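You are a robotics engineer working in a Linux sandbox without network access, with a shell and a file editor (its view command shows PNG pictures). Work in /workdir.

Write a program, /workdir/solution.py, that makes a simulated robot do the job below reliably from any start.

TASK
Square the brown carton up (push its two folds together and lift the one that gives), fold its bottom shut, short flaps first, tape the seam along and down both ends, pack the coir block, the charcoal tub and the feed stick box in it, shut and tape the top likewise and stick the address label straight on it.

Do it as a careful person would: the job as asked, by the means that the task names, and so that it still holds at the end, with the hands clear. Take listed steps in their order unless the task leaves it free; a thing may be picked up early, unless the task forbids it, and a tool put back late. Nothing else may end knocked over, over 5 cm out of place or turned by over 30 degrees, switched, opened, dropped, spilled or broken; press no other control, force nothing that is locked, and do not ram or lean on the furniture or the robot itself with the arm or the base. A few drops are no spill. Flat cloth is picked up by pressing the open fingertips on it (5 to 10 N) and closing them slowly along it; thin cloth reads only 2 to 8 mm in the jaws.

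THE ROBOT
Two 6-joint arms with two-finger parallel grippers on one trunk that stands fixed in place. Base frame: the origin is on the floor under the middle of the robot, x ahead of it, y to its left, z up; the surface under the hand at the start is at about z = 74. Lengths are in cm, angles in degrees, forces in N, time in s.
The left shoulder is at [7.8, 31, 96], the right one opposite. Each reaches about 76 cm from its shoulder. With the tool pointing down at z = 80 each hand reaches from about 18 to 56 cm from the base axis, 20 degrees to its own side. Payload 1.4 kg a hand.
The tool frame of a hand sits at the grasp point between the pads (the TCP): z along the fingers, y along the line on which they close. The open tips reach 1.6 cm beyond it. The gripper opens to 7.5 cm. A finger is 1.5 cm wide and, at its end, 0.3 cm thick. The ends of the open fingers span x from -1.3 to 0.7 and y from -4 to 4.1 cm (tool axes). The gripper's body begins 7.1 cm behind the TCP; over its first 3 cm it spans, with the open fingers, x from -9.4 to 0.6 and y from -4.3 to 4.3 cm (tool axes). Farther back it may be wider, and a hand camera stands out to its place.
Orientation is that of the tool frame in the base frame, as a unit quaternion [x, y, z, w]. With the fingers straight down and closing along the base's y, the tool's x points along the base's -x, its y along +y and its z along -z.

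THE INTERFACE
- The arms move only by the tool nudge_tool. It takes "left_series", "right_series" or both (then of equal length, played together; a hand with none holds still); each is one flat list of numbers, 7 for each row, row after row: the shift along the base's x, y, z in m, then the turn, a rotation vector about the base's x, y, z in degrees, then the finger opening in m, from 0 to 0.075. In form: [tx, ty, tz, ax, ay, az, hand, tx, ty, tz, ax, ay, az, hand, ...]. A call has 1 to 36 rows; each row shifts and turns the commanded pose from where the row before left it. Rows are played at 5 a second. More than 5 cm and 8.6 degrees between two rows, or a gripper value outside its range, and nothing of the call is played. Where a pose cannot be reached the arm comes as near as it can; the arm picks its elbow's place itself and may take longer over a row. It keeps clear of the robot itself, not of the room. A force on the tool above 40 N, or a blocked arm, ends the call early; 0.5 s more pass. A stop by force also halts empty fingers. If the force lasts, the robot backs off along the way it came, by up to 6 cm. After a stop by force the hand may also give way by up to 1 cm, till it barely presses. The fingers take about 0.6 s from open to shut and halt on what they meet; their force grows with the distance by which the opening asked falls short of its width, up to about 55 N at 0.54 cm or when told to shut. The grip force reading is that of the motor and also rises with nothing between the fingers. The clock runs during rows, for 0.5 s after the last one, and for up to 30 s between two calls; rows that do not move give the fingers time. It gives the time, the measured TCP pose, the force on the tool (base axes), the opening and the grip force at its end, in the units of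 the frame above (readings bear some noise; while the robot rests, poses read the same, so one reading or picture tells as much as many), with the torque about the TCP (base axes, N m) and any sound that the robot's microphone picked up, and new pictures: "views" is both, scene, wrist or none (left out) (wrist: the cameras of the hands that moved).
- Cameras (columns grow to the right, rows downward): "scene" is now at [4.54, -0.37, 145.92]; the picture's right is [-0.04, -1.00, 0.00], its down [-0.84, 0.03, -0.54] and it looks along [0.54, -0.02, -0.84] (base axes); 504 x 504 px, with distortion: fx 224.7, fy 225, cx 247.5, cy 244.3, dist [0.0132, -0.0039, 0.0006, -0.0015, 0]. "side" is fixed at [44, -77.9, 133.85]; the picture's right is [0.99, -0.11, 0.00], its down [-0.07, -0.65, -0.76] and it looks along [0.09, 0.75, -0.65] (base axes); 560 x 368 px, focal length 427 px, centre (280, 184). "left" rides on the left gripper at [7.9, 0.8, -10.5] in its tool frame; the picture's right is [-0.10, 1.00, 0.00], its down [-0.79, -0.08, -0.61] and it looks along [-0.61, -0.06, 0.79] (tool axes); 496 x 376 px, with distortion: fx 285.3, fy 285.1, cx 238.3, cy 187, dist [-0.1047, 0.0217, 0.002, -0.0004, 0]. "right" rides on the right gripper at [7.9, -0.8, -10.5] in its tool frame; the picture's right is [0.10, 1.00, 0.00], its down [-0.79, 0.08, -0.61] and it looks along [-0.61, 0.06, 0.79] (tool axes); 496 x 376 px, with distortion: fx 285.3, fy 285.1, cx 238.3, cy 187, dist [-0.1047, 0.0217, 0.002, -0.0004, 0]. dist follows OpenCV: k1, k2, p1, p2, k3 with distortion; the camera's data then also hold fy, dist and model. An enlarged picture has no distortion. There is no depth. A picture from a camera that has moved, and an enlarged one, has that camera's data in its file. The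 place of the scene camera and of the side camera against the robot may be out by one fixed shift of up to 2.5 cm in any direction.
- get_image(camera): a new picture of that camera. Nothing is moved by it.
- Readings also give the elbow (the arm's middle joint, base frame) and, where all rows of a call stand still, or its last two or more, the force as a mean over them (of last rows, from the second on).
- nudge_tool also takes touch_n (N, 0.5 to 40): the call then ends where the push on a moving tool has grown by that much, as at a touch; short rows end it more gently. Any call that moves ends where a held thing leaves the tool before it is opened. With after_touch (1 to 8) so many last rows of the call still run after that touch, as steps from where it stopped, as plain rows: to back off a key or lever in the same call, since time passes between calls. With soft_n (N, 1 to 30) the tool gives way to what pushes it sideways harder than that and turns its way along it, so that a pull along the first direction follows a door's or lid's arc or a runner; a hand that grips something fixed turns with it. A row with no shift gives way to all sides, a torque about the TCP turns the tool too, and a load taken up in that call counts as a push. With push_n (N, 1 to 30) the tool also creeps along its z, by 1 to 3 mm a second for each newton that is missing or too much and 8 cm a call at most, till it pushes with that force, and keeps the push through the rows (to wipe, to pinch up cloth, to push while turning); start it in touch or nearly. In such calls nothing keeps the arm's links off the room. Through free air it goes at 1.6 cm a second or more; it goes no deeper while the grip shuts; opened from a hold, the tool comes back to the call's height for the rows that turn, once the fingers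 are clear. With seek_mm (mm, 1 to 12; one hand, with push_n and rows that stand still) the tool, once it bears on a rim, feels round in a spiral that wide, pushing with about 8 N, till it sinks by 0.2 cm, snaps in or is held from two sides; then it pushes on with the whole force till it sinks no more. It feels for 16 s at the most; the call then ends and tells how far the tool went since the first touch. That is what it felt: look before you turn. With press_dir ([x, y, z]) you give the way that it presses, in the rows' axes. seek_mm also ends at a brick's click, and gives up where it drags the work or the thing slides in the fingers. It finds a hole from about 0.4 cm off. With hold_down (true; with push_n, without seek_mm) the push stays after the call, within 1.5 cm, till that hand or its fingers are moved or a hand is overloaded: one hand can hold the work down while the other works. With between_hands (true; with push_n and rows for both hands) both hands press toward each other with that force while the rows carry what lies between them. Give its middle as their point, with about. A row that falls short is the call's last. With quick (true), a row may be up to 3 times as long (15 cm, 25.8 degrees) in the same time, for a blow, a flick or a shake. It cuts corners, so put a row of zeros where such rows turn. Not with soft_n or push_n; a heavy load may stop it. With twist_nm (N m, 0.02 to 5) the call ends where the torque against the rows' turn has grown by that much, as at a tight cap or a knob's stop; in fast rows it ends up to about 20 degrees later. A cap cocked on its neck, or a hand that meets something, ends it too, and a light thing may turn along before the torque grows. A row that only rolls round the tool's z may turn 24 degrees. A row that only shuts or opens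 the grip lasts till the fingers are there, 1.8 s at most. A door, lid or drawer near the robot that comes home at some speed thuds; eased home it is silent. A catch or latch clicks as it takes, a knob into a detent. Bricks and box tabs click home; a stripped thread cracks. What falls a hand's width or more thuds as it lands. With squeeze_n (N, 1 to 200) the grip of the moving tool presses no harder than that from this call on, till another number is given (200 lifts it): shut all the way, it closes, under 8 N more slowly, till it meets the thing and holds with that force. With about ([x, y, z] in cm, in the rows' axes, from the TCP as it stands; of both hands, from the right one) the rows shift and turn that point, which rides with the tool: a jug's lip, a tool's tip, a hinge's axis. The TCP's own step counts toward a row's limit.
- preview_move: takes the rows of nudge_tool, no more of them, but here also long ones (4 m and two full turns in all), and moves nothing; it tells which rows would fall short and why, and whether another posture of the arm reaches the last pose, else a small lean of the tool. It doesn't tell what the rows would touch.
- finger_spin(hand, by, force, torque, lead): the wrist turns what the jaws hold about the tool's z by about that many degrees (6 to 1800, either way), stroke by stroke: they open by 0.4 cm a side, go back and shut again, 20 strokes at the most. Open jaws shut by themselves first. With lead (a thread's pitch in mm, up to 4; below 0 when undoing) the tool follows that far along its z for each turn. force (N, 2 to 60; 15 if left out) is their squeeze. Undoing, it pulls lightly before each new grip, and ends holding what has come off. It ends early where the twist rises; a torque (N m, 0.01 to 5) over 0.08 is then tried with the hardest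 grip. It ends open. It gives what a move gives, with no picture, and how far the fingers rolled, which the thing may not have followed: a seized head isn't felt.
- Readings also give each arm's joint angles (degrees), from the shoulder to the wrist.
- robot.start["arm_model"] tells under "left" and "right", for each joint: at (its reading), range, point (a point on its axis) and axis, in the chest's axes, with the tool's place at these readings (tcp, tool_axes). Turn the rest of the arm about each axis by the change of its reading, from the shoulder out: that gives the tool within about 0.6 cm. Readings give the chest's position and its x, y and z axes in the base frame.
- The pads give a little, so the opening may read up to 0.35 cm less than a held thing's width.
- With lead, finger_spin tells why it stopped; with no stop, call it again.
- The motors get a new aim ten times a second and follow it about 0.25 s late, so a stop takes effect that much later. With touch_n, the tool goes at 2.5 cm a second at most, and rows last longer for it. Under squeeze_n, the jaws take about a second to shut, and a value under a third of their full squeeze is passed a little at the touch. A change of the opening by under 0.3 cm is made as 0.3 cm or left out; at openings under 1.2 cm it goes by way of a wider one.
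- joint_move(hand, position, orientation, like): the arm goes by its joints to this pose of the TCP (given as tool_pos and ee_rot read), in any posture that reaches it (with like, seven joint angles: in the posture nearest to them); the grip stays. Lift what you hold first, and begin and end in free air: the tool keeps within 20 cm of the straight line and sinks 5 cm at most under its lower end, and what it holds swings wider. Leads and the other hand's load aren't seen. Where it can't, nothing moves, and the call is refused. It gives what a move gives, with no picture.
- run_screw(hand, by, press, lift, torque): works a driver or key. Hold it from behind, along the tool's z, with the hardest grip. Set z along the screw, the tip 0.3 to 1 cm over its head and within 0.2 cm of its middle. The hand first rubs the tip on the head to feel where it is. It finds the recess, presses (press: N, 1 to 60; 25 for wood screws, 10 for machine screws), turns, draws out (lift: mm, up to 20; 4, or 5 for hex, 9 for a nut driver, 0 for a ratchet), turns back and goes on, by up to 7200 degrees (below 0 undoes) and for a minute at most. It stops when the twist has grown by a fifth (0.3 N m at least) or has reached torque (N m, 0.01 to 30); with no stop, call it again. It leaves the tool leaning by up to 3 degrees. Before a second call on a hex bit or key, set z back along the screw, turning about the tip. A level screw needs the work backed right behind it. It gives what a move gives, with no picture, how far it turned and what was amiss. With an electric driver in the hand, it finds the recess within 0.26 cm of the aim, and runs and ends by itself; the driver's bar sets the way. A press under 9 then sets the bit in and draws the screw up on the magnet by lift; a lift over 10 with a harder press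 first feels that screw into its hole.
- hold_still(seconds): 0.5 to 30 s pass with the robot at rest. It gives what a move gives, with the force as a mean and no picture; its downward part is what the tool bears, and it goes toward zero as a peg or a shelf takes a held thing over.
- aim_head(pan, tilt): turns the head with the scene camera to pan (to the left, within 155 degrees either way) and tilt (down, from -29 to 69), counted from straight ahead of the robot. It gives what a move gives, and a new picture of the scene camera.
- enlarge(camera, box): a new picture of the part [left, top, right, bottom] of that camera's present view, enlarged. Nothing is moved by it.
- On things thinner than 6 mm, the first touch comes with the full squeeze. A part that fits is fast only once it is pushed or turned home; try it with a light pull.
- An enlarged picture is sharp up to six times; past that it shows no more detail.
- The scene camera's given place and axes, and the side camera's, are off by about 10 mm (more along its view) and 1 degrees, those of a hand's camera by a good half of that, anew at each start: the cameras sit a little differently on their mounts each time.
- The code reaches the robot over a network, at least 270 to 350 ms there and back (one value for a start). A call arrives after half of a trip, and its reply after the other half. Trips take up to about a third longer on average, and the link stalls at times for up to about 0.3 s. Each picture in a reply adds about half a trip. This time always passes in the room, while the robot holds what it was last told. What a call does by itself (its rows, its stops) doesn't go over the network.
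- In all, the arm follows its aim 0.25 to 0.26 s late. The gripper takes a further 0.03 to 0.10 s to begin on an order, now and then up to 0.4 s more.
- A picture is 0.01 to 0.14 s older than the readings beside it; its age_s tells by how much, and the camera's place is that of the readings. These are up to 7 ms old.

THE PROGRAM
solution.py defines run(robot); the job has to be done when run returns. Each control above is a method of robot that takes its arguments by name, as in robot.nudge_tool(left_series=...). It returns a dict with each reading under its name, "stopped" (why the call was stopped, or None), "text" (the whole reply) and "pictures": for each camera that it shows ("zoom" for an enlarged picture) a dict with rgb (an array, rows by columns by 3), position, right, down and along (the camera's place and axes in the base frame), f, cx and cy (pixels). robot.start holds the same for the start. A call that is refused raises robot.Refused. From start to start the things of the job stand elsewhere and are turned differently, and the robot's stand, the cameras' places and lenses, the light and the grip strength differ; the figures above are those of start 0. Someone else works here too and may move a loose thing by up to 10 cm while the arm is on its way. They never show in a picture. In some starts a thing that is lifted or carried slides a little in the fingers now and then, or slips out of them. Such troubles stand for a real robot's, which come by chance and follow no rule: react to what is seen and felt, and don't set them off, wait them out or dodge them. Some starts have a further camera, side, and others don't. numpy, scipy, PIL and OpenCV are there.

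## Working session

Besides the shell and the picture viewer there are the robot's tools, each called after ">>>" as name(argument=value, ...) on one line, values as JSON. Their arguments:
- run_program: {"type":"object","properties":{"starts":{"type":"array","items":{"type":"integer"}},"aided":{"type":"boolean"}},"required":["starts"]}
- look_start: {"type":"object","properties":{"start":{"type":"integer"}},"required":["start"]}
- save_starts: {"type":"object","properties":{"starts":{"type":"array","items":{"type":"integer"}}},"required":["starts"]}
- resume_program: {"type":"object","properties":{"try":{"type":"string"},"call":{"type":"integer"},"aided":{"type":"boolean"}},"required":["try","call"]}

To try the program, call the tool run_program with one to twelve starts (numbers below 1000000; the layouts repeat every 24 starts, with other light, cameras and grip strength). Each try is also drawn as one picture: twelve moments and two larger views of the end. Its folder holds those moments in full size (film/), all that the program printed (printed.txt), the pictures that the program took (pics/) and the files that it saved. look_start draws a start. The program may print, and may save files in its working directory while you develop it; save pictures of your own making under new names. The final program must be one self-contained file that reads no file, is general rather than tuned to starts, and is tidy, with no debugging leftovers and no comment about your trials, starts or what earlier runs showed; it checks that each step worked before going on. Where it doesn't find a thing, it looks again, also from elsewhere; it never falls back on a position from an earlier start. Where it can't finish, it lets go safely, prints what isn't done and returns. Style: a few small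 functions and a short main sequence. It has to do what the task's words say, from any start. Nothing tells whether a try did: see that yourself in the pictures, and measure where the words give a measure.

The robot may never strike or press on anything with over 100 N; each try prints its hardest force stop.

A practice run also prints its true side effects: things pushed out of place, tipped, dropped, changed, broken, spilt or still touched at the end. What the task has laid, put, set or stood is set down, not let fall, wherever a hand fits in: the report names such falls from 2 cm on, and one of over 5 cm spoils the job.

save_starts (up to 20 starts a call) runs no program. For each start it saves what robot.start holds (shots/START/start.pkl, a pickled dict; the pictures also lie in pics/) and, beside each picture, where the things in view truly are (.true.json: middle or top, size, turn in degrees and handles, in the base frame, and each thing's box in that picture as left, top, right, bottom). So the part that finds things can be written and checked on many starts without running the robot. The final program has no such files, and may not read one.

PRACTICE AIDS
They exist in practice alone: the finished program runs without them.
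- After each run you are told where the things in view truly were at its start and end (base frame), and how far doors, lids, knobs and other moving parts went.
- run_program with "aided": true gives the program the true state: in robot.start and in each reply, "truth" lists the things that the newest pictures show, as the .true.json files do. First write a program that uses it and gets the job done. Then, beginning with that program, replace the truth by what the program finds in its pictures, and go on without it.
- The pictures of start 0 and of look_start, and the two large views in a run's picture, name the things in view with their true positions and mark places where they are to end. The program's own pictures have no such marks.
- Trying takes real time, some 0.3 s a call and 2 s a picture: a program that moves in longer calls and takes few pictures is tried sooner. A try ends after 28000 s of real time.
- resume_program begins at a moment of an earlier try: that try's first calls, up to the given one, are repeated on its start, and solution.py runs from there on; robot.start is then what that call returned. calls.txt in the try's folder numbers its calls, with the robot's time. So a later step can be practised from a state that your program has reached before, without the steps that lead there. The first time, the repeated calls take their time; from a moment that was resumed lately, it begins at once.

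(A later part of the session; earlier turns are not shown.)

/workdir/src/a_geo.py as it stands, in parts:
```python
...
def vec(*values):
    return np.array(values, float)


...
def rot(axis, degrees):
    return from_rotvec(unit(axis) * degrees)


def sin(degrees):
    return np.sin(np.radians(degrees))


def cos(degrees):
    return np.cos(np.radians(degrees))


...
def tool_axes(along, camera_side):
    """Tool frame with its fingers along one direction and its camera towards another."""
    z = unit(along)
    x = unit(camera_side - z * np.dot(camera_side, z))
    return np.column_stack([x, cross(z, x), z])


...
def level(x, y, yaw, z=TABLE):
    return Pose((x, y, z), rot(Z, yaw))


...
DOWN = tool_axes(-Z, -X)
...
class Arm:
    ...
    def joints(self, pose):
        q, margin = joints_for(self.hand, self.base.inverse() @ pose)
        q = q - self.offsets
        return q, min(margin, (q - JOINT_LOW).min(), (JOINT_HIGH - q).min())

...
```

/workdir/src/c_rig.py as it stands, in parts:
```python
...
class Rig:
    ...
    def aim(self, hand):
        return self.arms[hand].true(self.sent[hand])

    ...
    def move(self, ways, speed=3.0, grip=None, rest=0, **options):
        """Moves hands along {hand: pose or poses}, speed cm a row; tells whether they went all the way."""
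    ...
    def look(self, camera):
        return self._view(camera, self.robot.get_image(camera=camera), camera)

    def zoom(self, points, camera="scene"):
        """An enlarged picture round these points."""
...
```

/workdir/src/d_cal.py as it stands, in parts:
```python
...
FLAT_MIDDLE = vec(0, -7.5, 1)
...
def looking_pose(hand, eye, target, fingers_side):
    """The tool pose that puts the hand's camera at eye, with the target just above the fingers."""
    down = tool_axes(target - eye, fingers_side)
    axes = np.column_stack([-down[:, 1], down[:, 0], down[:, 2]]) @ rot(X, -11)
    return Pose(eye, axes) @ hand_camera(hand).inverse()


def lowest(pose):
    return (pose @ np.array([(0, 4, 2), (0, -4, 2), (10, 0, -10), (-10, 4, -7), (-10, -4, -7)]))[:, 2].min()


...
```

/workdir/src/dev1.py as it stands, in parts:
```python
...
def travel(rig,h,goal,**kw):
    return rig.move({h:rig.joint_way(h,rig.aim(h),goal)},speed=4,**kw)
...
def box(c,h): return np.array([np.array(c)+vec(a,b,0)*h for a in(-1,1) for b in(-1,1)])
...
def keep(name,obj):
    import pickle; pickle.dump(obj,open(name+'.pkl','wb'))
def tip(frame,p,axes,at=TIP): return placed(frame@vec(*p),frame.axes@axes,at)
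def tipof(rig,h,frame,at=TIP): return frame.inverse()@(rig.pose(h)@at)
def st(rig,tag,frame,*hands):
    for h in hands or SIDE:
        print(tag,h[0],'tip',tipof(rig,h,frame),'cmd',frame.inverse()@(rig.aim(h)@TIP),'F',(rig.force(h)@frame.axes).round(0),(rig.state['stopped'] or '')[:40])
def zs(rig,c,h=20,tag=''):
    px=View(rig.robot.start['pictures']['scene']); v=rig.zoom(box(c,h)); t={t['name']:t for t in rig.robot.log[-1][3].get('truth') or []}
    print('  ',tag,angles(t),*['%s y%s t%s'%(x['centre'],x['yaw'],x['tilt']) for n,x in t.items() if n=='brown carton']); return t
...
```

```bash
cd /workdir && cat > tmp/e.py <<'EOF'
def crack(job):
    rig=job.rig; F=job.flat; v=2
    AL=tool_axes(vec(sin(22),-sin(15),-1),Y); AR=DOWN
    travel(rig,'left',tip(F,(-13.6,v,12),AL),grip=0); travel(rig,'right',tip(F,(-4,-27.2,12),AR),grip=0)
    rig.move({'left':tip(F,(-13.6,v,1),AL),'right':tip(F,(-4,-27.2,.4),AR)},rest=2)
    rig.move({'left':rig.aim('left')+Z*-2.5},speed=.3,touch_n=7)
    z=tipof(rig,'left',F)[2]
    rig.move({'left':[tip(F,(-13.6,v,z+.6),AL),tip(F,(-12.1,v,z+.5),AL),tip(F,(-12.1,v,z-.4),AL)]},speed=.5,rest=1); st(rig,'press',F,'left')
    job.AR=AR; job.AL=AL
def arc(F,th,push,down=.3):
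    A=rot(X,min(max(th-8,0)*.8,20))@DOWN
    return tip(F,(-4,-11-15*cos(th)-.5+push,15*sin(th)-down),A)
def lift(job):
    rig=job.rig; F=job.flat
    rig.move({'right':arc(F,2,2.5)},speed=.5)
    last=2
    for th in(12,30,60,90):
        rig.move({'right':[arc(F,a,2.5 if a<30 else 1.5,.3+a/60) for a in np.linspace(last,th,5)[1:]]},speed=.7,rest=1); st(rig,'th%d'%th,F,'right'); last=th
        zs(rig,F@FLAT_MIDDLE,22)
    rig.move({'right':rig.aim('right')+F.axes@vec(0,-12,4)},rest=5); zs(rig,F@FLAT_MIDDLE,22,'free')
    rig.robot.hold_still(seconds=10); zs(rig,F@FLAT_MIDDLE,22,'later')
EOF
./m crack,lift 021 cal
```

```text
resume 021_start0 call 35
```

>>> resume_program(try="021_start0", call=35, aided=true)

```text
start 0: the program ran to its end; ended at 155 s after 18 calls; force stops 0; side effects: none; picture: runs/022_start0/film.png
truly, at the start (base frame, cm): coir block middle [48.6, 3.6, 75.8], turned 7.0 degrees; brown carton inside top [40.8, -13.5, 81.8], turned -93.0 degrees; charcoal tub middle [68.4, -2.0, 76.8], turned -6.0 degrees; feed stick box middle [50.8, 15.9, 75.5], turned -97.0 degrees; address label middle [62.9, 12.0, 81.5], turned -83.0 degrees; brown carton back bottom flap middle [35.5, -28.2, 75.1], turned to 0.0 degrees (shut 90.0, open 0.0); brown carton front bottom flap middle [36.3, -13.2, 74.2], turned to 0.0 degrees (shut 90.0, open 0.0); brown carton right bottom flap middle [35.7, -31.7, 74.4], turned to -0.0 degrees (shut 90.0, open 0.0); brown carton left bottom flap middle [36.9, -9.7, 74.8], turned to 0.0 degrees (shut 90.0, open 0.0); brown carton back wall middle [44.4, -28.7, 75.1], turned to 178.0 degrees (shut 90.0, open 0.0); brown carton right wall middle [44.1, -32.2, 74.4], turned to 2.0 degrees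 (shut 90.0, open 0.0); brown carton left wall middle [45.4, -10.2, 74.8], turned to 2.0 degrees (shut 90.0, open 0.0); brown carton back top flap middle [53.2, -29.2, 75.1], turned to 0.0 degrees (shut 90.0, open 0.0); brown carton front top flap middle [54.1, -14.2, 74.2], turned to 0.0 degrees (shut 90.0, open 0.0); brown carton left top flap middle [53.9, -10.7, 74.8], turned to 0.0 degrees (shut 90.0, open 0.0); green tape gun middle [46.9, -49.0, 76.9], turned 5.0 degrees
truly, at the end (base frame, cm): brown carton middle [46.5, -2.0, 74.2], turned -89.0 degrees; coir block middle [47.3, 12.6, 75.8], turned -4.0 degrees; brown carton inside top [42.0, -2.1, 81.8], turned -89.0 degrees; charcoal tub middle [68.4, -2.0, 76.8], turned -6.0 degrees; feed stick box middle [50.9, 19.2, 75.5], turned -94.0 degrees; address label middle [62.9, 12.0, 81.5], turned -83.0 degrees; brown carton front bottom flap middle [37.6, -2.1, 74.2], turned to 1.1 degrees (shut 90.0, open 0.0); brown carton back bottom flap middle [37.9, -16.8, 77.8], turned to 1.2 degrees (shut 90.0, open 0.0); brown carton left bottom flap middle [37.9, 1.6, 76.2], turned to -0.2 degrees (shut 90.0, open 0.0); brown carton right bottom flap middle [38.4, -20.5, 75.8], turned to -0.3 degrees (shut 90.0, open 0.0); brown carton back wall middle [46.8, -16.6, 77.9], turned to 167.2 degrees (shut 90.0, open 0.0); brown carton left wall middle [46.4, 1.8, 76.2], turned to 12.8 degrees (shut 90.0, open 0.0); brown carton right wall middle [46.9, -20.3, 75.8], turned to 12.8 degrees (shut 90.0, open 0.0); green tape gun middle [46.9, -49.0, 76.9], turned 5.0 degrees; brown carton front top flap middle [55.4, -1.8, 74.2], turned to 1.0 degrees (shut 90.0, open 0.0); brown carton back top flap middle [55.7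, -16.4, 77.9], turned to 0.0 degrees (shut 90.0, open 0.0)
truly, parts that move: brown carton back bottom flap turns from 90 (shut) to 0 (open) degrees: 0 at the start, 0 to 6.8 on the way, 1.2 at the end; brown carton front bottom flap turns from 90 (shut) to 0 (open) degrees: 0 at the start, 0 to 3 on the way, 1.1 at the end; brown carton right bottom flap turns from 90 (shut) to 0 (open) degrees: -0 at the start, -2.8 to -0 on the way, -0.3 at the end; brown carton left bottom flap turns from 90 (shut) to 0 (open) degrees: 0 at the start, -0.2 to 0 on the way, -0.2 at the end; brown carton back wall turns from 90 (shut) to 0 (open) degrees: 178 at the start, 136.7 to 178 on the way, 167.2 at the end; brown carton right wall turns from 90 (shut) to 0 (open) degrees: 2 at the start, 2 to 43.3 on the way, 12.8 at the end; brown carton left wall turns from 90 (shut) to 0 (open) degrees: 2 at the start, 2 to 43.3 on the way, 12.8 at the end; brown carton back top flap turns from 90 (shut) to 0 (open) degrees: 0 at the start, 0 to 0 on the way, 0 at the end
press l tip [-12.32   2.06   0.23] cmd [-12.1    2.    -0.33] F [-4.  1. 11.] 
-- crack done, call 40, t 124
th12 r tip [ -3.12 -25.25   2.67] cmd [ -4.   -23.67   2.62] F [-1. -4. -1.] 
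    Fb=-0 Kb=0 Lb=0 Rb=-0 Kt=0 Lt=0 Kw=170 Lw=10 Rw=10 [45.6, -13.0, 74.2] y-92.0 t0
th30 r tip [ -3.09 -24.01   6.54] cmd [ -4.   -22.99   6.7 ] F [-1. -2. -2.] 
    Fb=0 Kb=0 Lb=0 Rb=-0 Kt=0 Lt=0 Kw=155 Lw=25 Rw=25 [45.6, -12.9, 74.4] y-92.0 t1
th60 r tip [ -2.07 -20.2   10.85] cmd [ -4.   -17.5   11.69] F [  6. -11.  -0.] 
    Fb=3 Kb=7 Lb=-0 Rb=-3 Kt=0 Lt=0 Kw=137 Lw=43 Rw=43 [46.2, -11.9, 74.6] y-89.0 t3
th90 r tip [ -4.01 -10.31  13.28] cmd [ -4.  -10.   13.2] F [ 2.  0. -0.] 
    Fb=1 Kb=1 Lb=-0 Rb=-0 Ft=1 Kt=0 Lt=-0 Kw=167 Lw=13 Rw=13 [46.5, -2.0, 74.2] y-89.0 t0
   free Fb=1 Kb=1 Lb=-0 Rb=-0 Ft=1 Kt=0 Kw=167 Lw=13 Rw=13 [46.5, -2.0, 74.2] y-89.0 t0
   later Fb=1 Kb=1 Lb=-0 Rb=-0 Ft=1 Kt=0 Kw=167 Lw=13 Rw=13 [46.5, -2.0, 74.2] y-89.0 t0
-- lift done, call 53, t 143
```

```bash
cd /workdir
cat > tmp/e.py <<'EOF'
def gunlook(job):
    rig=job.rig
    G=level(46.9,-49,5); V=[]; a=rig.arms['right']
    for eye,tg,fs in(((0,0,30),(0,0,0),X),((11,0,24),(11,0,0),X),((-9,-2,26),(-9,-2,0),X),((6,18,16),(11,0,3),Z),((0,-18,18),(11,0,3),Z),((-8,18,16),(-6,0,3),Z),((13,14,14),(12,0,3),Z)):
        p=looking_pose('right',G@vec(*eye),G@vec(*tg),fs); 
        if a.joints(p)[1]<0 or lowest(p)<80.5: print('no',eye,a.joints(p),lowest(p)); continue
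        travel(rig,'right',p+Z*4,grip=7.5); rig.move({'right':p},rest=2); V.append(rig.look('right')); V.append(rig.zoom(G@box(tg,4)+Z*(3-tg[2]),'right')); rig.move({'right':p+Z*4})
    keep('gun',(G,V))
EOF
./m gunlook 021 cal
```

```text
resume 021_start0 call 35
```

>>> resume_program(try="021_start0", call=35)

```text
start 0: the program ran to its end; ended at 125 s after 10 calls; force stops 0; side effects: none; picture: runs/023_start0/film.png
truly, at the start (base frame, cm): coir block middle [48.6, 3.6, 75.8], turned 7.0 degrees; brown carton inside top [40.8, -13.5, 81.8], turned -93.0 degrees; charcoal tub middle [68.4, -2.0, 76.8], turned -6.0 degrees; feed stick box middle [50.8, 15.9, 75.5], turned -97.0 degrees; address label middle [62.9, 12.0, 81.5], turned -83.0 degrees; brown carton back bottom flap middle [35.5, -28.2, 75.1], turned to 0.0 degrees (shut 90.0, open 0.0); brown carton front bottom flap middle [36.3, -13.2, 74.2], turned to 0.0 degrees (shut 90.0, open 0.0); brown carton right bottom flap middle [35.7, -31.7, 74.4], turned to -0.0 degrees (shut 90.0, open 0.0); brown carton left bottom flap middle [36.9, -9.7, 74.8], turned to 0.0 degrees (shut 90.0, open 0.0); brown carton back wall middle [44.4, -28.7, 75.1], turned to 178.0 degrees (shut 90.0, open 0.0); brown carton right wall middle [44.1, -32.2, 74.4], turned to 2.0 degrees (shut 90.0, open 0.0); brown carton left wall middle [45.4, -10.2, 74.8], turned to 2.0 degrees (shut 90.0, open 0.0); brown carton back top flap middle [53.2, -29.2, 75.1], turned to 0.0 degrees (shut 90.0, open 0.0); brown carton front top flap middle [54.1, -14.2, 74.2], turned to 0.0 degrees (shut 90.0, open 0.0); brown carton left top flap middle [53.9, -10.7, 74.8], turned to 0.0 degrees (shut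 90.0, open 0.0); green tape gun middle [46.9, -49.0, 76.9], turned 5.0 degrees
truly, at the end (base frame, cm): brown carton middle [45.2, -13.7, 74.2], turned -93.0 degrees; coir block middle [48.6, 3.6, 75.8], turned 7.0 degrees; brown carton inside top [40.8, -13.5, 81.8], turned -93.0 degrees; charcoal tub middle [68.4, -2.0, 76.8], turned -6.0 degrees; feed stick box middle [50.8, 15.9, 75.5], turned -97.0 degrees; address label middle [62.9, 12.0, 81.5], turned -83.0 degrees; green tape gun middle [46.9, -49.0, 76.9], turned 5.0 degrees; brown carton right wall middle [44.1, -32.2, 74.4], turned to 2.0 degrees (shut 90.0, open 0.0); brown carton right bottom flap middle [35.7, -31.7, 74.4], turned to -0.0 degrees (shut 90.0, open 0.0); brown carton back wall middle [44.4, -28.7, 75.1], turned to 178.0 degrees (shut 90.0, open 0.0); brown carton back bottom flap middle [35.5, -28.2, 75.1], turned to 0.0 degrees (shut 90.0, open 0.0); brown carton back top flap middle [53.2, -29.2, 75.1], turned to 0.0 degrees (shut 90.0, open 0.0); brown carton front bottom flap middle [36.3, -13.2, 74.2], turned to 0.0 degrees (shut 90.0, open 0.0); brown carton front top flap middle [54.1, -14.2, 74.2], turned to 0.0 degrees (shut 90.0, open 0.0); brown carton left wall middle [45.4, -10.2, 74.8], turned to 2.0 degrees (shut 90.0, open 0.0); brown carton left bottom flap middle [36.9, -9.7, 74.8], turned to 0.0 degrees (shut 90.0, open 0.0)
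truly, parts that move: brown carton back bottom flap turns from 90 (shut) to 0 (open) degrees: 0 at the start, 0 to 0 on the way, 0 at the end; brown carton front bottom flap turns from 90 (shut) to 0 (open) degrees: 0 at the start, 0 to 0 on the way, 0 at the end; brown carton right bottom flap turns from 90 (shut) to 0 (open) degrees: -0 at the start, -0 to -0 on the way, -0 at the end; brown carton left bottom flap turns from 90 (shut) to 0 (open) degrees: 0 at the start, 0 to 0 on the way, 0 at the end; brown carton back wall turns from 90 (shut) to 0 (open) degrees: 178 at the start, 178 to 178 on the way, 178 at the end; brown carton right wall turns from 90 (shut) to 0 (open) degrees: 2 at the start, 2 to 2 on the way, 2 at the end; brown carton left wall turns from 90 (shut) to 0 (open) degrees: 2 at the start, 2 to 2 on the way, 2 at the end; brown carton back top flap turns from 90 (shut) to 0 (open) degrees: 0 at the start, 0 to 0 on the way, 0 at the end
no (0, 0, 30) (array([-19.27,  76.54,  12.94, 115.19,  10.19, -13.31]), -37.222847078517646) 89.0875201696599
no (11, 0, 24) (array([-15.35,  83.4 ,  12.94, 108.8 ,   8.45,  -9.76]), -73.05494447354377) 83.0875201696599
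no (-9, -2, 26) (array([-25.6 ,  78.87,  12.94, 111.88,  12.91, -19.1 ]), np.float64(-24.29411696522709)) 85.0875201696599
no (0, -18, 18) (array([-32.6 ,  75.28,  12.94,  94.62, -25.95, -92.98]), -16.080254210717584) 84.45027132523896
no (13, 14, 14) (array([-13.03,  73.72,  24.  ,  74.76,  25.68,  78.74]), -1.0387299340419816) 79.8759310576804
-- gunlook done, call 45, t 124
```

```bash
cd /workdir && ls src tmp runs && wc -l src/*.py && ls runs/023_start0/pics
```

```text
runs:
003_start0
004_start0
005_start1
006_start1
007_start1
008_start1
009_start1
010_start1
011_start1
012_start1
013_start1
014_start1
015_start1
015_start15
016_start1
016_start15
016_start21
017_start0
018_start0
019_start0
020_start0
021_start0
022_start0
023_start0

src:
a_geo.py
b_view.py
c_rig.py
cam.py
d_cal.py
dev0.py
dev1.py
harness.py
kin.py
rec.py

tmp:
015_start1.png
015_start15.png
a.png
b.png
cal.pkl
cal.py
cal2.py
cal3.py
e.py
feat.pkl
geo.py
last.sh
lay.py
ld.py
mont.py
o
sum.py
t.py
t2.py
  192 src/a_geo.py
  118 src/b_view.py
  111 src/c_rig.py
   40 src/cam.py
  116 src/d_cal.py
  107 src/dev0.py
   76 src/dev1.py
   29 src/harness.py
   96 src/kin.py
   43 src/rec.py
  928 total
052_scene.json
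052_scene.png
056_right.json
056_right.png
057_zoom.json
057_zoom.png
062_right.json
062_right.png
063_zoom.json
063_zoom.png
```

```bash
cd /workdir && cat src/a_geo.py src/b_view.py
```

```text
import copy
import cv2
import numpy as np
from scipy.ndimage import map_coordinates
from scipy.optimize import least_squares
from scipy.spatial.transform import Rotation

X, Y, Z = np.eye(3)
SIDE = {"left": 1.0, "right": -1.0}
TABLE = 74.0
OPEN, SHUT = 7.5, 0.0


class Failed(Exception):
    """A step did not work and could not be put right."""


# ---------------------------------------------------------------- geometry

def vec(*values):
    return np.array(values, float)


def norm(v):
    return float(np.linalg.norm(v))


def unit(v):
    return np.asarray(v, float) / norm(v)


def from_rotvec(degrees):
    return cv2.Rodrigues(np.radians(np.asarray(degrees, float)))[0]


def rotvec(matrix):
    return Rotation.from_matrix(matrix).as_rotvec(degrees=True)


def rot(axis, degrees):
    return from_rotvec(unit(axis) * degrees)


def sin(degrees):
    return np.sin(np.radians(degrees))


def cos(degrees):
    return np.cos(np.radians(degrees))


def heading(degrees):
    return vec(cos(degrees), sin(degrees), 0)


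def bearing(v):
    return float(np.degrees(np.arctan2(v[1], v[0])))


def wrap(degrees, period=360.0):
    return (degrees + period / 2) % period - period / 2


def cross(a, b):
    return vec(a[1] * b[2] - a[2] * b[1], a[2] * b[0] - a[0] * b[2], a[0] * b[1] - a[1] * b[0])


def tool_axes(along, camera_side):
    """Tool frame with its fingers along one direction and its camera towards another."""
    z = unit(along)
    x = unit(camera_side - z * np.dot(camera_side, z))
    return np.column_stack([x, cross(z, x), z])


class Pose:
    """A place and axes. pose @ other chains two poses, pose @ points carries points into the room."""

    def __init__(self, pos=(0, 0, 0), axes=np.eye(3)):
        self.pos, self.axes = np.array(pos, float), np.array(axes, float)

    def __matmul__(self, other):
        if isinstance(other, Pose):
            return Pose(self @ other.pos, self.axes @ other.axes)
        return self.pos + np.asarray(other, float) @ self.axes.T

    def __add__(self, shift):
        return Pose(self.pos + shift, self.axes)

    def inverse(self):
        return Pose(-self.pos @ self.axes, self.axes.T)

    def turned(self, matrix, about):
        return Pose(about + matrix @ (self.pos - about), matrix @ self.axes)

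    def towards(self, other, part):
        turn = from_rotvec(rotvec(other.axes @ self.axes.T) * part)
        return Pose(self.pos + (other.pos - self.pos) * part, turn @ self.axes)

    def gap(self, other):
        return norm(other.pos - self.pos), norm(rotvec(other.axes @ self.axes.T))


def placed(point, axes, at):
    """The pose with these axes that puts its own point `at` on `point`."""
    return Pose(point - axes @ at, axes)


def level(x, y, yaw, z=TABLE):
    return Pose((x, y, z), rot(Z, yaw))


# ---------------------------------------------------------------- arm kinematics

JOINT_LOW = vec(-148, -88, 2, -88, -88, -118)
JOINT_HIGH = vec(148, 118, 175, 88, 88, 118)
WRIST_TO_TCP = vec(4.4, 0, 16.63)
UPPER, FORE, FORE_BEND, WRIST = 26.4, 25.22, 13.76, 7.4
TIP = vec(0.2, 0, 1.6)
DOWN = tool_axes(-Z, -X)


def arm_base(hand):
    return vec(6, 30 * SIDE[hand], 96)


def arm_links(hand, q):
    """Shoulder, elbow, wrist joint, wrist centre and the tool pose for joint angles."""
    out, side = heading(q[0]), heading(q[0] + 90)
    upper, fore, last = (out * sin(a) + Z * cos(a) for a in (q[1], q[1] + q[2] - FORE_BEND, sum(q[1:4])))
    shoulder = arm_base(hand) + 2 * out
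    elbow = shoulder + UPPER * upper
    joint = elbow + FORE * fore
    centre = joint + WRIST * last
    axes = np.column_stack([cross(side, last), side, last]) @ rot(X, q[4]) @ rot(Z, q[5])
    return shoulder, elbow, joint, centre, Pose(centre + axes @ WRIST_TO_TCP, axes)


def tool_pose(hand, q):
    return arm_links(hand, q)[4]


def joints_for(hand, pose):
    """Elbow-up joint angles for a tool pose, and how many degrees they keep from their limits."""
    centre = pose @ -WRIST_TO_TCP - arm_base(hand)
    out, side = heading(bearing(centre)), heading(bearing(centre) + 90)
    z = pose.axes[:, 2]
    swing = -np.degrees(np.arcsin(np.clip(z @ side, -1, 1)))
    pitch = wrap(np.degrees(np.arctan2(z @ out, z[2])) - 135) + 135
    last = out * sin(pitch) + Z * cos(pitch)
    unrolled = np.column_stack([cross(side, last), side, last]) @ rot(X, swing)
    roll = bearing(pose.axes[:, 0] @ unrolled)
    joint = centre - WRIST * last - 2 * out
    reach = norm(joint)
    bend = np.arccos(np.clip((reach ** 2 - UPPER ** 2 - FORE ** 2) / (2 * UPPER * FORE), -1, 1))
    lift = np.degrees(np.arctan2(joint @ out, joint[2])
                      - np.arctan2(FORE * np.sin(bend), UPPER + FORE * np.cos(bend)))
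    elbow = np.degrees(bend) + FORE_BEND
    q = vec(bearing(centre), lift, elbow, pitch - lift - elbow, swing, roll)
    return q, min((q - JOINT_LOW).min(), (JOINT_HIGH - q).min(), 4 * (UPPER + FORE - 0.5 - reach))


class Arm:
    """Converts between the poses that an arm's motors read and where its hand truly is."""

    def __init__(self, hand):
        self.hand = hand
        self.mount = np.zeros(3)
        self.set_errors(np.zeros(15))

    def set_errors(self, errors):
        self.errors, self.offsets = errors, errors[:6]
        self.base = Pose(errors[6:9]) @ Pose().turned(from_rotvec(errors[9:12]), arm_base(self.hand))
        self.camera_turn = from_rotvec(errors[12:15])

    def pose_at(self, q):
        return self.base @ tool_pose(self.hand, q + self.offsets)

    def joints(self, pose):
        q, margin = joints_for(self.hand, self.base.inverse() @ pose)
        q = q - self.offsets
        return q, min(margin, (q - JOINT_LOW).min(), (JOINT_HIGH - q).min())

    def true(self, reading):
        return self.pose_at(joints_for(self.hand, reading)[0])

    def reading(self, pose):
        return tool_pose(self.hand, self.joints(pose)[0])

    def camera(self, q, nominal):
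        return self.pose_at(q) @ Pose(nominal.pos + self.mount, self.camera_turn @ nominal.axes)


# ---------------------------------------------------------------- pictures

class View:
    """A picture together with the camera that took it."""

    def __init__(self, picture):
        self.rgb = np.asarray(picture["rgb"])
        axes = np.column_stack([picture["right"], picture["down"], picture["along"]])
        self.camera = Pose(picture["position"], Rotation.from_matrix(axes).as_matrix())
        self.focal = vec(picture["f"], picture.get("fy", picture["f"]))
        self.centre = vec(picture["cx"], picture["cy"])
        self.dist = np.array(picture.get("dist", [0] * 5), float)
        self.size = vec(*self.rgb.shape[1::-1])

    def pixels(self, points):
        p = self.camera.inverse() @ points
        depth = np.maximum(p[..., 2], 0.5)
        x, y = np.clip(p[..., 0] / depth, -1.6, 1.6), np.clip(p[..., 1] / depth, -1.6, 1.6)
        k1, k2, p1, p2, _ = self.dist
        r2 = x * x + y * y
        gain = 1 + k1 * r2 + k2 * r2 * r2
        return self.centre + self.focal * np.stack([x * gain + 2 * p1 * x * y + p2 * (r2 + 2 * x * x),
                                                    y * gain + p1 * (r2 + 2 * y * y) + 2 * p2 * x * y], -1)

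    def rays(self, pixels):
        flat = (np.asarray(pixels, float).reshape(-1, 1, 2) - self.centre) / self.focal
        flat = cv2.undistortPoints(flat, np.eye(3), self.dist)[:, 0]
        rays = np.column_stack([flat, np.ones(len(flat))]) @ self.camera.axes.T
        return rays.reshape(np.shape(pixels)[:-1] + (3,))

    def on_plane(self, pixels, point, normal=Z):
        rays, eye = self.rays(pixels), self.camera.pos
        return eye + rays * (np.dot(point - eye, normal) / (rays @ normal))[..., None]

    def shows(self, pixels, border=2):
        return ((pixels > border) & (pixels < self.size - 1 - border)).all(-1)

    def warmth(self):
        """How much redder than blue each pixel is; card stands out from the table by this."""
        rgb = self.rgb.astype(np.float32)
        return cv2.GaussianBlur((rgb[..., 0] - rgb[..., 2]) / (rgb.sum(2) + 10), (0, 0), 0.7)


def sample(image, pixels, order=1):
    return map_coordinates(image, [pixels[..., 1], pixels[..., 0]], order=order, mode="nearest")


class Edges:
    """Points along the straight edges of a thing, each with the way out of the thing."""

    def __init__(self, segments, spacing=0.5):
        rows = [(a + (b - a) * part, unit(b - a), out)
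                for a, b, out in (np.array(s, float) for s in segments)
                for part in np.linspace(0, 1, max(2, int(norm(b - a) / spacing)))]
        self.points, self.along, self.out = (np.array(column) for column in zip(*rows))

    def in_view(self, view, pose):
        """The points' pixels and the outward normals of the edges there."""
        at = view.pixels(pose @ self.points)
        normal = (view.pixels(pose @ (self.points + 0.1 * self.along)) - at)[:, ::-1] * (1, -1)
        normal /= np.linalg.norm(normal, axis=1, keepdims=True) + 1e-9
        outward = ((view.pixels(pose @ (self.points + 0.1 * self.out)) - at) * normal).sum(1)
        return at, normal * np.sign(outward)[:, None]


class Match:
    """Where a picture shows the card's edges, looked for within `reach` pixels of where they should be."""

    def __init__(self, view, edges, pose, reach, shift=(0, 0)):
        at, normal = edges.in_view(view, pose)
        at = at + shift
        steps = np.arange(-reach - 1.5, reach + 1.6, 0.5)
        lines = at[:, None] + normal[:, None] * steps[:, None]
        warmth = sample(view.warmth(), lines)
        dark = cv2.dilate((view.rgb.max(2) < 0.45 * np.percentile(view.rgb, 80)).astype(np.uint8), np.ones((5, 5)))
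        hidden = (sample(dark, lines, 0) > 0) | ~view.shows(lines)
        drop = (warmth[:, :-4] - warmth[:, 4:]) * ~(hidden[:, :-4] | hidden[:, 4:])
        drop *= warmth[:, 4:] < 0.6 * warmth[:, :-4] + 0.02
        best = drop[:, 1:-1].argmax(1) + 1
        before, peak, after = (drop[np.arange(len(at)), best + k] for k in (-1, 0, 1))
        offset = steps[best + 2] + 0.25 * (before - after) / np.minimum(before - 2 * peak + after, -1e-6)
        found = (peak > 0.035) & (before > 0) & (after > 0)
        self.view, self.points = view, edges.points[found]
        self.pixels, self.normal = (at + normal * offset[:, None])[found], normal[found]

    def misfit(self, pose):
        return ((self.view.pixels(pose @ self.points) - self.pixels) * self.normal).sum(1)


def best_shift(view, edges, pose, reach):
    """The shift in the picture that lays the most of these edges on edges of card."""
    at, normal = edges.in_view(view, pose)
    warmth = cv2.GaussianBlur(view.warmth(), (0, 0), 2.5)
    grid = np.arange(-reach, reach + 1, 3.0)
    shifts = np.stack(np.meshgrid(grid, grid), -1).reshape(-1, 1, 2)
    drop = sample(warmth, at + shifts - 7 * normal) - sample(warmth, at + shifts + 7 * normal)
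    return shifts[(np.clip(drop, -0.15, 0.15) * view.shows(at + shifts)).sum(1).argmax(), 0]


def fingertips(pictures):
    """The pixels of the two open fingertips, from hand pictures with bright things behind them."""
    bright = np.percentile([p.max(2) for p in pictures], 75, axis=0).astype(np.float32)
    bright = cv2.resize(bright, None, fx=4, fy=4, interpolation=cv2.INTER_CUBIC)
    rows = len(bright)
    limit = (np.percentile(bright[rows * 2 // 3:], 20) + np.median(bright[rows // 4:rows // 2])) / 2
    mask = cv2.morphologyEx((bright < limit).astype(np.uint8), cv2.MORPH_OPEN, np.ones((5, 5)))
    mask[:rows * 3 // 10] = 0
    labels = cv2.connectedComponents(mask)[1]
    v, u = np.nonzero(labels == np.bincount(labels[rows * 3 // 4:].ravel())[1:].argmax() + 1)
    pixels = (np.column_stack([u, v]) + 0.5) / 4 - 0.5
    tips = []
    for side in (-1, 1):
        half = pixels[(pixels[:, 0] - bright.shape[1] / 8) * side > 25]
        height = half @ vec(-0.3 * side, -1)
        tips.append(half[height > height.max() - 1].mean(0))
    return np.array(tips)
```

```bash
cd /workdir && cat src/c_rig.py src/d_cal.py
```

```text
# ---------------------------------------------------------------- the robot

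def hand_camera(hand):
    s = SIDE[hand]
    along, down = vec(-0.61, -0.06 * s, 0.79), vec(-0.79, -0.08 * s, -0.61)
    return Pose((7.9, 0.8 * s, -10.5), tool_axes(along, cross(down, along)))


class Rig:
    """The robot, moved and read in true room coordinates."""

    def __init__(self, robot):
        self.robot, self.state = robot, robot.start
        self.arms = {hand: Arm(hand) for hand in SIDE}
        self.sent = {hand: self.read(hand) for hand in SIDE}
        self.grip = {hand: OPEN for hand in SIDE}
        self.head = Pose()

    def read(self, hand, state=None):
        state = state or self.state
        return Pose(state[hand + "_tool_pos"], Rotation.from_quat(state[hand + "_ee_rot"]).as_matrix())

    def pose(self, hand):
        return self.arms[hand].true(self.read(hand))

    def aim(self, hand):
        return self.arms[hand].true(self.sent[hand])

    def force(self, hand):
        return np.array(self.state[hand + "_wrist_force"])

    def width(self, hand):
        return self.state[hand + "_gripper_width"]

    def _steps(self, ways, speed):
        """Cuts the hands' ways into rows of equal number."""
        steps = {hand: [] for hand in ways}
        last = {hand: self.aim(hand) for hand in ways}
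        for leg in zip(*ways.values()):
            gaps = [last[hand].gap(pose) for hand, pose in zip(ways, leg)]
            count = int(max(max(length / speed, angle / min(7.0, 4 * speed)) for length, angle in gaps) + 0.999) or 1
            for hand, pose in zip(ways, leg):
                steps[hand] += [last[hand].towards(pose, (k + 1) / count) for k in range(count)]
                last[hand] = pose
        return steps

    def _rows(self, hand, poses):
        rows, last = [], self.sent[hand]
        for pose in poses:
            reading = self.arms[hand].reading(pose)
            rows.append([*(reading.pos - last.pos) / 100, *rotvec(reading.axes @ last.axes.T), self.grip[hand] / 100])
            last = reading
        return [float(value) for row in rows for value in row], last

    def move(self, ways, speed=3.0, grip=None, rest=0, **options):
        """Moves hands along {hand: pose or poses}, speed cm a row; tells whether they went all the way."""
        ways = {hand: [way] if isinstance(way, Pose) else list(way) for hand, way in ways.items()}
        steps = {hand: poses + poses[-1:] * rest for hand, poses in self._steps(ways, speed).items()}
        if grip is not None:
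            self.grip.update({hand: grip for hand in ways})
        for first in range(0, len(next(iter(steps.values()))), 36):
            for hand, poses in steps.items():
                options[hand + "_series"], self.sent[hand] = self._rows(hand, poses[first:first + 36])
            self.state = self.robot.nudge_tool(**options)
            if self.state["stopped"] or "out of reach" in self.state["text"]:
                self.sent.update({hand: self.read(hand) for hand in ways})
                return False
        return True

    def set_grip(self, hand, width, **options):
        self.move({hand: self.aim(hand)}, grip=width, rest=1, **options)
        return self.width(hand)

    def joint_way(self, hand, start, goal):
        arm = self.arms[hand]
        a, b = arm.joints(start)[0], arm.joints(goal)[0]
        return [arm.pose_at(a + (b - a) * part) for part in np.linspace(0, 1, int(abs(b - a).max() / 6) + 2)[1:]]

    def _view(self, camera, reply, name):
        view = View(reply["pictures"][name])
        if camera in SIDE:
            reading = self.read(camera)
            view.q, view.nominal = joints_for(camera, reading)[0], reading.inverse() @ view.camera
        else:
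            view.nominal = view.camera
        view.source = camera
        return self.locate(view)

    def locate(self, view):
        """Gives a view its camera's true pose."""
        known = view.source in SIDE
        view.camera = self.arms[view.source].camera(view.q, view.nominal) if known else self.head @ view.nominal
        return view

    def look(self, camera):
        return self._view(camera, self.robot.get_image(camera=camera), camera)

    def zoom(self, points, camera="scene"):
        """An enlarged picture round these points."""
        whole = self._view(camera, self.robot.start, camera)
        if camera in SIDE:
            whole.nominal = hand_camera(camera)
            self.locate(whole)
        pixels = whole.pixels(points)
        low, high = pixels.min(0), pixels.max(0)
        half = whole.size * min(0.5, max(((high - low) / whole.size).max() / 2, 0.06))
        middle = np.clip((low + high) / 2, half, whole.size - half)
        box = [float(value) for value in (*(middle - half), *(middle + half))]
        return self._view(camera, self.robot.enlarge(camera=camera, box=box), "zoom")


# ---------------------------------------------------------------- calibration on the flat carton

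FLAT_MIDDLE = vec(0, -7.5, 1)
FLAT_CORNERS = np.array([(u, v, 0.8) for u in (-12.7, 12.7) for v in (-26, 11)])
FLAT_EDGES = Edges([edge for s in (-1, 1) for edge in (
    ((12.7 * s, -24.5, 1.25), (12.7 * s, -5, 1.25), (s, 0, 0)),
    ((12.7 * s, -3, 0.3), (12.7 * s, 10, 0.3), (s, 0, 0)),
    ((6 * s, 10.7, 0.5), (11.5 * s, 10.7, 0.5), Y),
    ((6 * s, -25.7, 1.2), (11.5 * s, -25.7, 1.2), -Y),
    ((0.3 * s, 11.1, 0.6), (4 * s, 11.1, 0.6), Y),
    ((0.3 * s, -26.1, 1.1), (4 * s, -26.1, 1.1), -Y))])
ARM_SPREAD = vec(1, 1.5, 1.5, 5, 3, 4, 2, 2, 1.5, 1, 1, 1, 0.5, 0.5, 0.5)
HEAD_SPREAD = vec(1.5, 1.5, 1.5, 1, 1, 1)


def looking_pose(hand, eye, target, fingers_side):
    """The tool pose that puts the hand's camera at eye, with the target just above the fingers."""
    down = tool_axes(target - eye, fingers_side)
    axes = np.column_stack([-down[:, 1], down[:, 0], down[:, 2]]) @ rot(X, -11)
    return Pose(eye, axes) @ hand_camera(hand).inverse()


def lowest(pose):
    return (pose @ np.array([(0, 4, 2), (0, -4, 2), (10, 0, -10), (-10, 4, -7), (-10, -4, -7)]))[:, 2].min()


def survey_poses(rig, hand, middle, count):
    """Looking poses above the carton that differ as much as can be in the wrist's joints."""
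    arm, options = rig.arms[hand], []
    for back in (-24, -14, -4, 4):
        for aside in (-22, -11, 0, 11, 22):
            for height in (26, 33):
                for side in range(0, 360, 30):
                    pose = looking_pose(hand, middle + vec(back, aside, height), middle, heading(side))
                    q, margin = arm.joints(pose)
                    if margin > 8 and lowest(pose) > TABLE + 13 and (pose @ hand_camera(hand)).pos[0] > 21 and q[1] > -25 and abs(q[4]) < 60:
                        options.append((q, pose))
    weight = vec(1, 0.5, 0.5, 1, 1, 0.5)
    chosen = [min(options, key=lambda o: o[1].axes[2, 2] + abs(o[0][5]) / 300)]
    while len(chosen) < count:
        chosen.append(max(options, key=lambda o: min(norm((o[0] - c[0]) * weight) for c in chosen)))
    ordered = chosen[:1]
    while len(ordered) < count:
        left = [c for c in chosen if not any(c is o for o in ordered)]
        ordered.append(min(left, key=lambda c: norm(c[0] - ordered[-1][0])))
    return [pose for _, pose in ordered]


class Survey:
    """Fits the errors of both arms and of the head to pictures of the flat carton."""

    def __init__(self, rig, carton):
        self.rig, self.matches = rig, []
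        self.eye = np.array(rig.robot.start["pictures"]["scene"]["position"])
        self.start = vec(*carton.pos[:2], bearing(carton.axes[:, 0]))
        self.spread = np.concatenate([ARM_SPREAD, ARM_SPREAD, HEAD_SPREAD, (4, 4, 4)])
        self.values = np.zeros(len(self.spread))
        self.apply(self.values)

    def apply(self, values):
        for arm, errors in zip(self.rig.arms.values(), (values[:15], values[15:30])):
            arm.set_errors(errors)
        self.rig.head = Pose(values[30:33]) @ Pose().turned(from_rotvec(values[33:36]), self.eye)
        self.carton = level(*(self.start + values[36:]))

    def misfit(self, values):
        self.apply(values)
        parts = [values / self.spread]
        for hand, arm in self.rig.arms.items():
            for q in self.anchors(hand):
                parts.append((arm.pose_at(q).pos - tool_pose(hand, q).pos) / 0.7)
        for match in self.matches:
            self.rig.locate(match.view)
            pixels = match.misfit(self.carton) / match.scale
            parts.append(0.25 * np.sign(pixels) * np.sqrt(np.log1p(pixels ** 2)))
        return np.concatenate(parts)

    @staticmethod
    def anchors(hand):
        """Postures with the hand straight down, where the readings place the fingertips well."""
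        return [joints_for(hand, Pose((x, y * SIDE[hand], 80), DOWN))[0] for x, y in ((32, 32), (32, 8), (48, 20))]

    def solve(self):
        self.values = least_squares(self.misfit, self.values, x_scale=self.spread, max_nfev=12).x
        self.apply(self.values)

    def add(self, view, reach):
        """Takes a picture into the fit, if it shows enough of the carton's outline."""
        edges, own = FLAT_EDGES, np.zeros(6)
        pose = lambda x: Pose(x[:3]) @ self.carton.turned(from_rotvec(x[3:]), view.camera.pos)
        shift = best_shift(view, edges, self.carton, reach)
        for window in (18, 10, 5, 3):
            match = Match(view, edges, pose(own), window, shift)
            own = least_squares(lambda x: np.r_[match.misfit(pose(x)), x[:3] / 2, x[3:] / 4], own,
                                loss="cauchy", f_scale=window / 6).x
            shift = (0, 0)
        if (abs(match.misfit(pose(own))) < 1).sum() < 70:
            return False
        self.matches.append(match)
        for match.scale in (20.0, 1.5):
            self.solve()
        return True


def find_mount(arm, views):
    """Where the hand's camera sits on its mount, from the fingertips in its pictures."""
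    tips, view = fingertips([v.rgb for v in views]), copy.copy(views[0])

    def misfit(shift):
        view.camera = view.nominal + shift
        return (view.pixels([(0.6, -3.9, 1.6), (0.6, 3.9, 1.6)]) - tips).ravel()
    fit = least_squares(misfit, np.zeros(3))
    if abs(fit.fun).max() < 4 and norm(fit.x) < 3:
        arm.mount = fit.x
```

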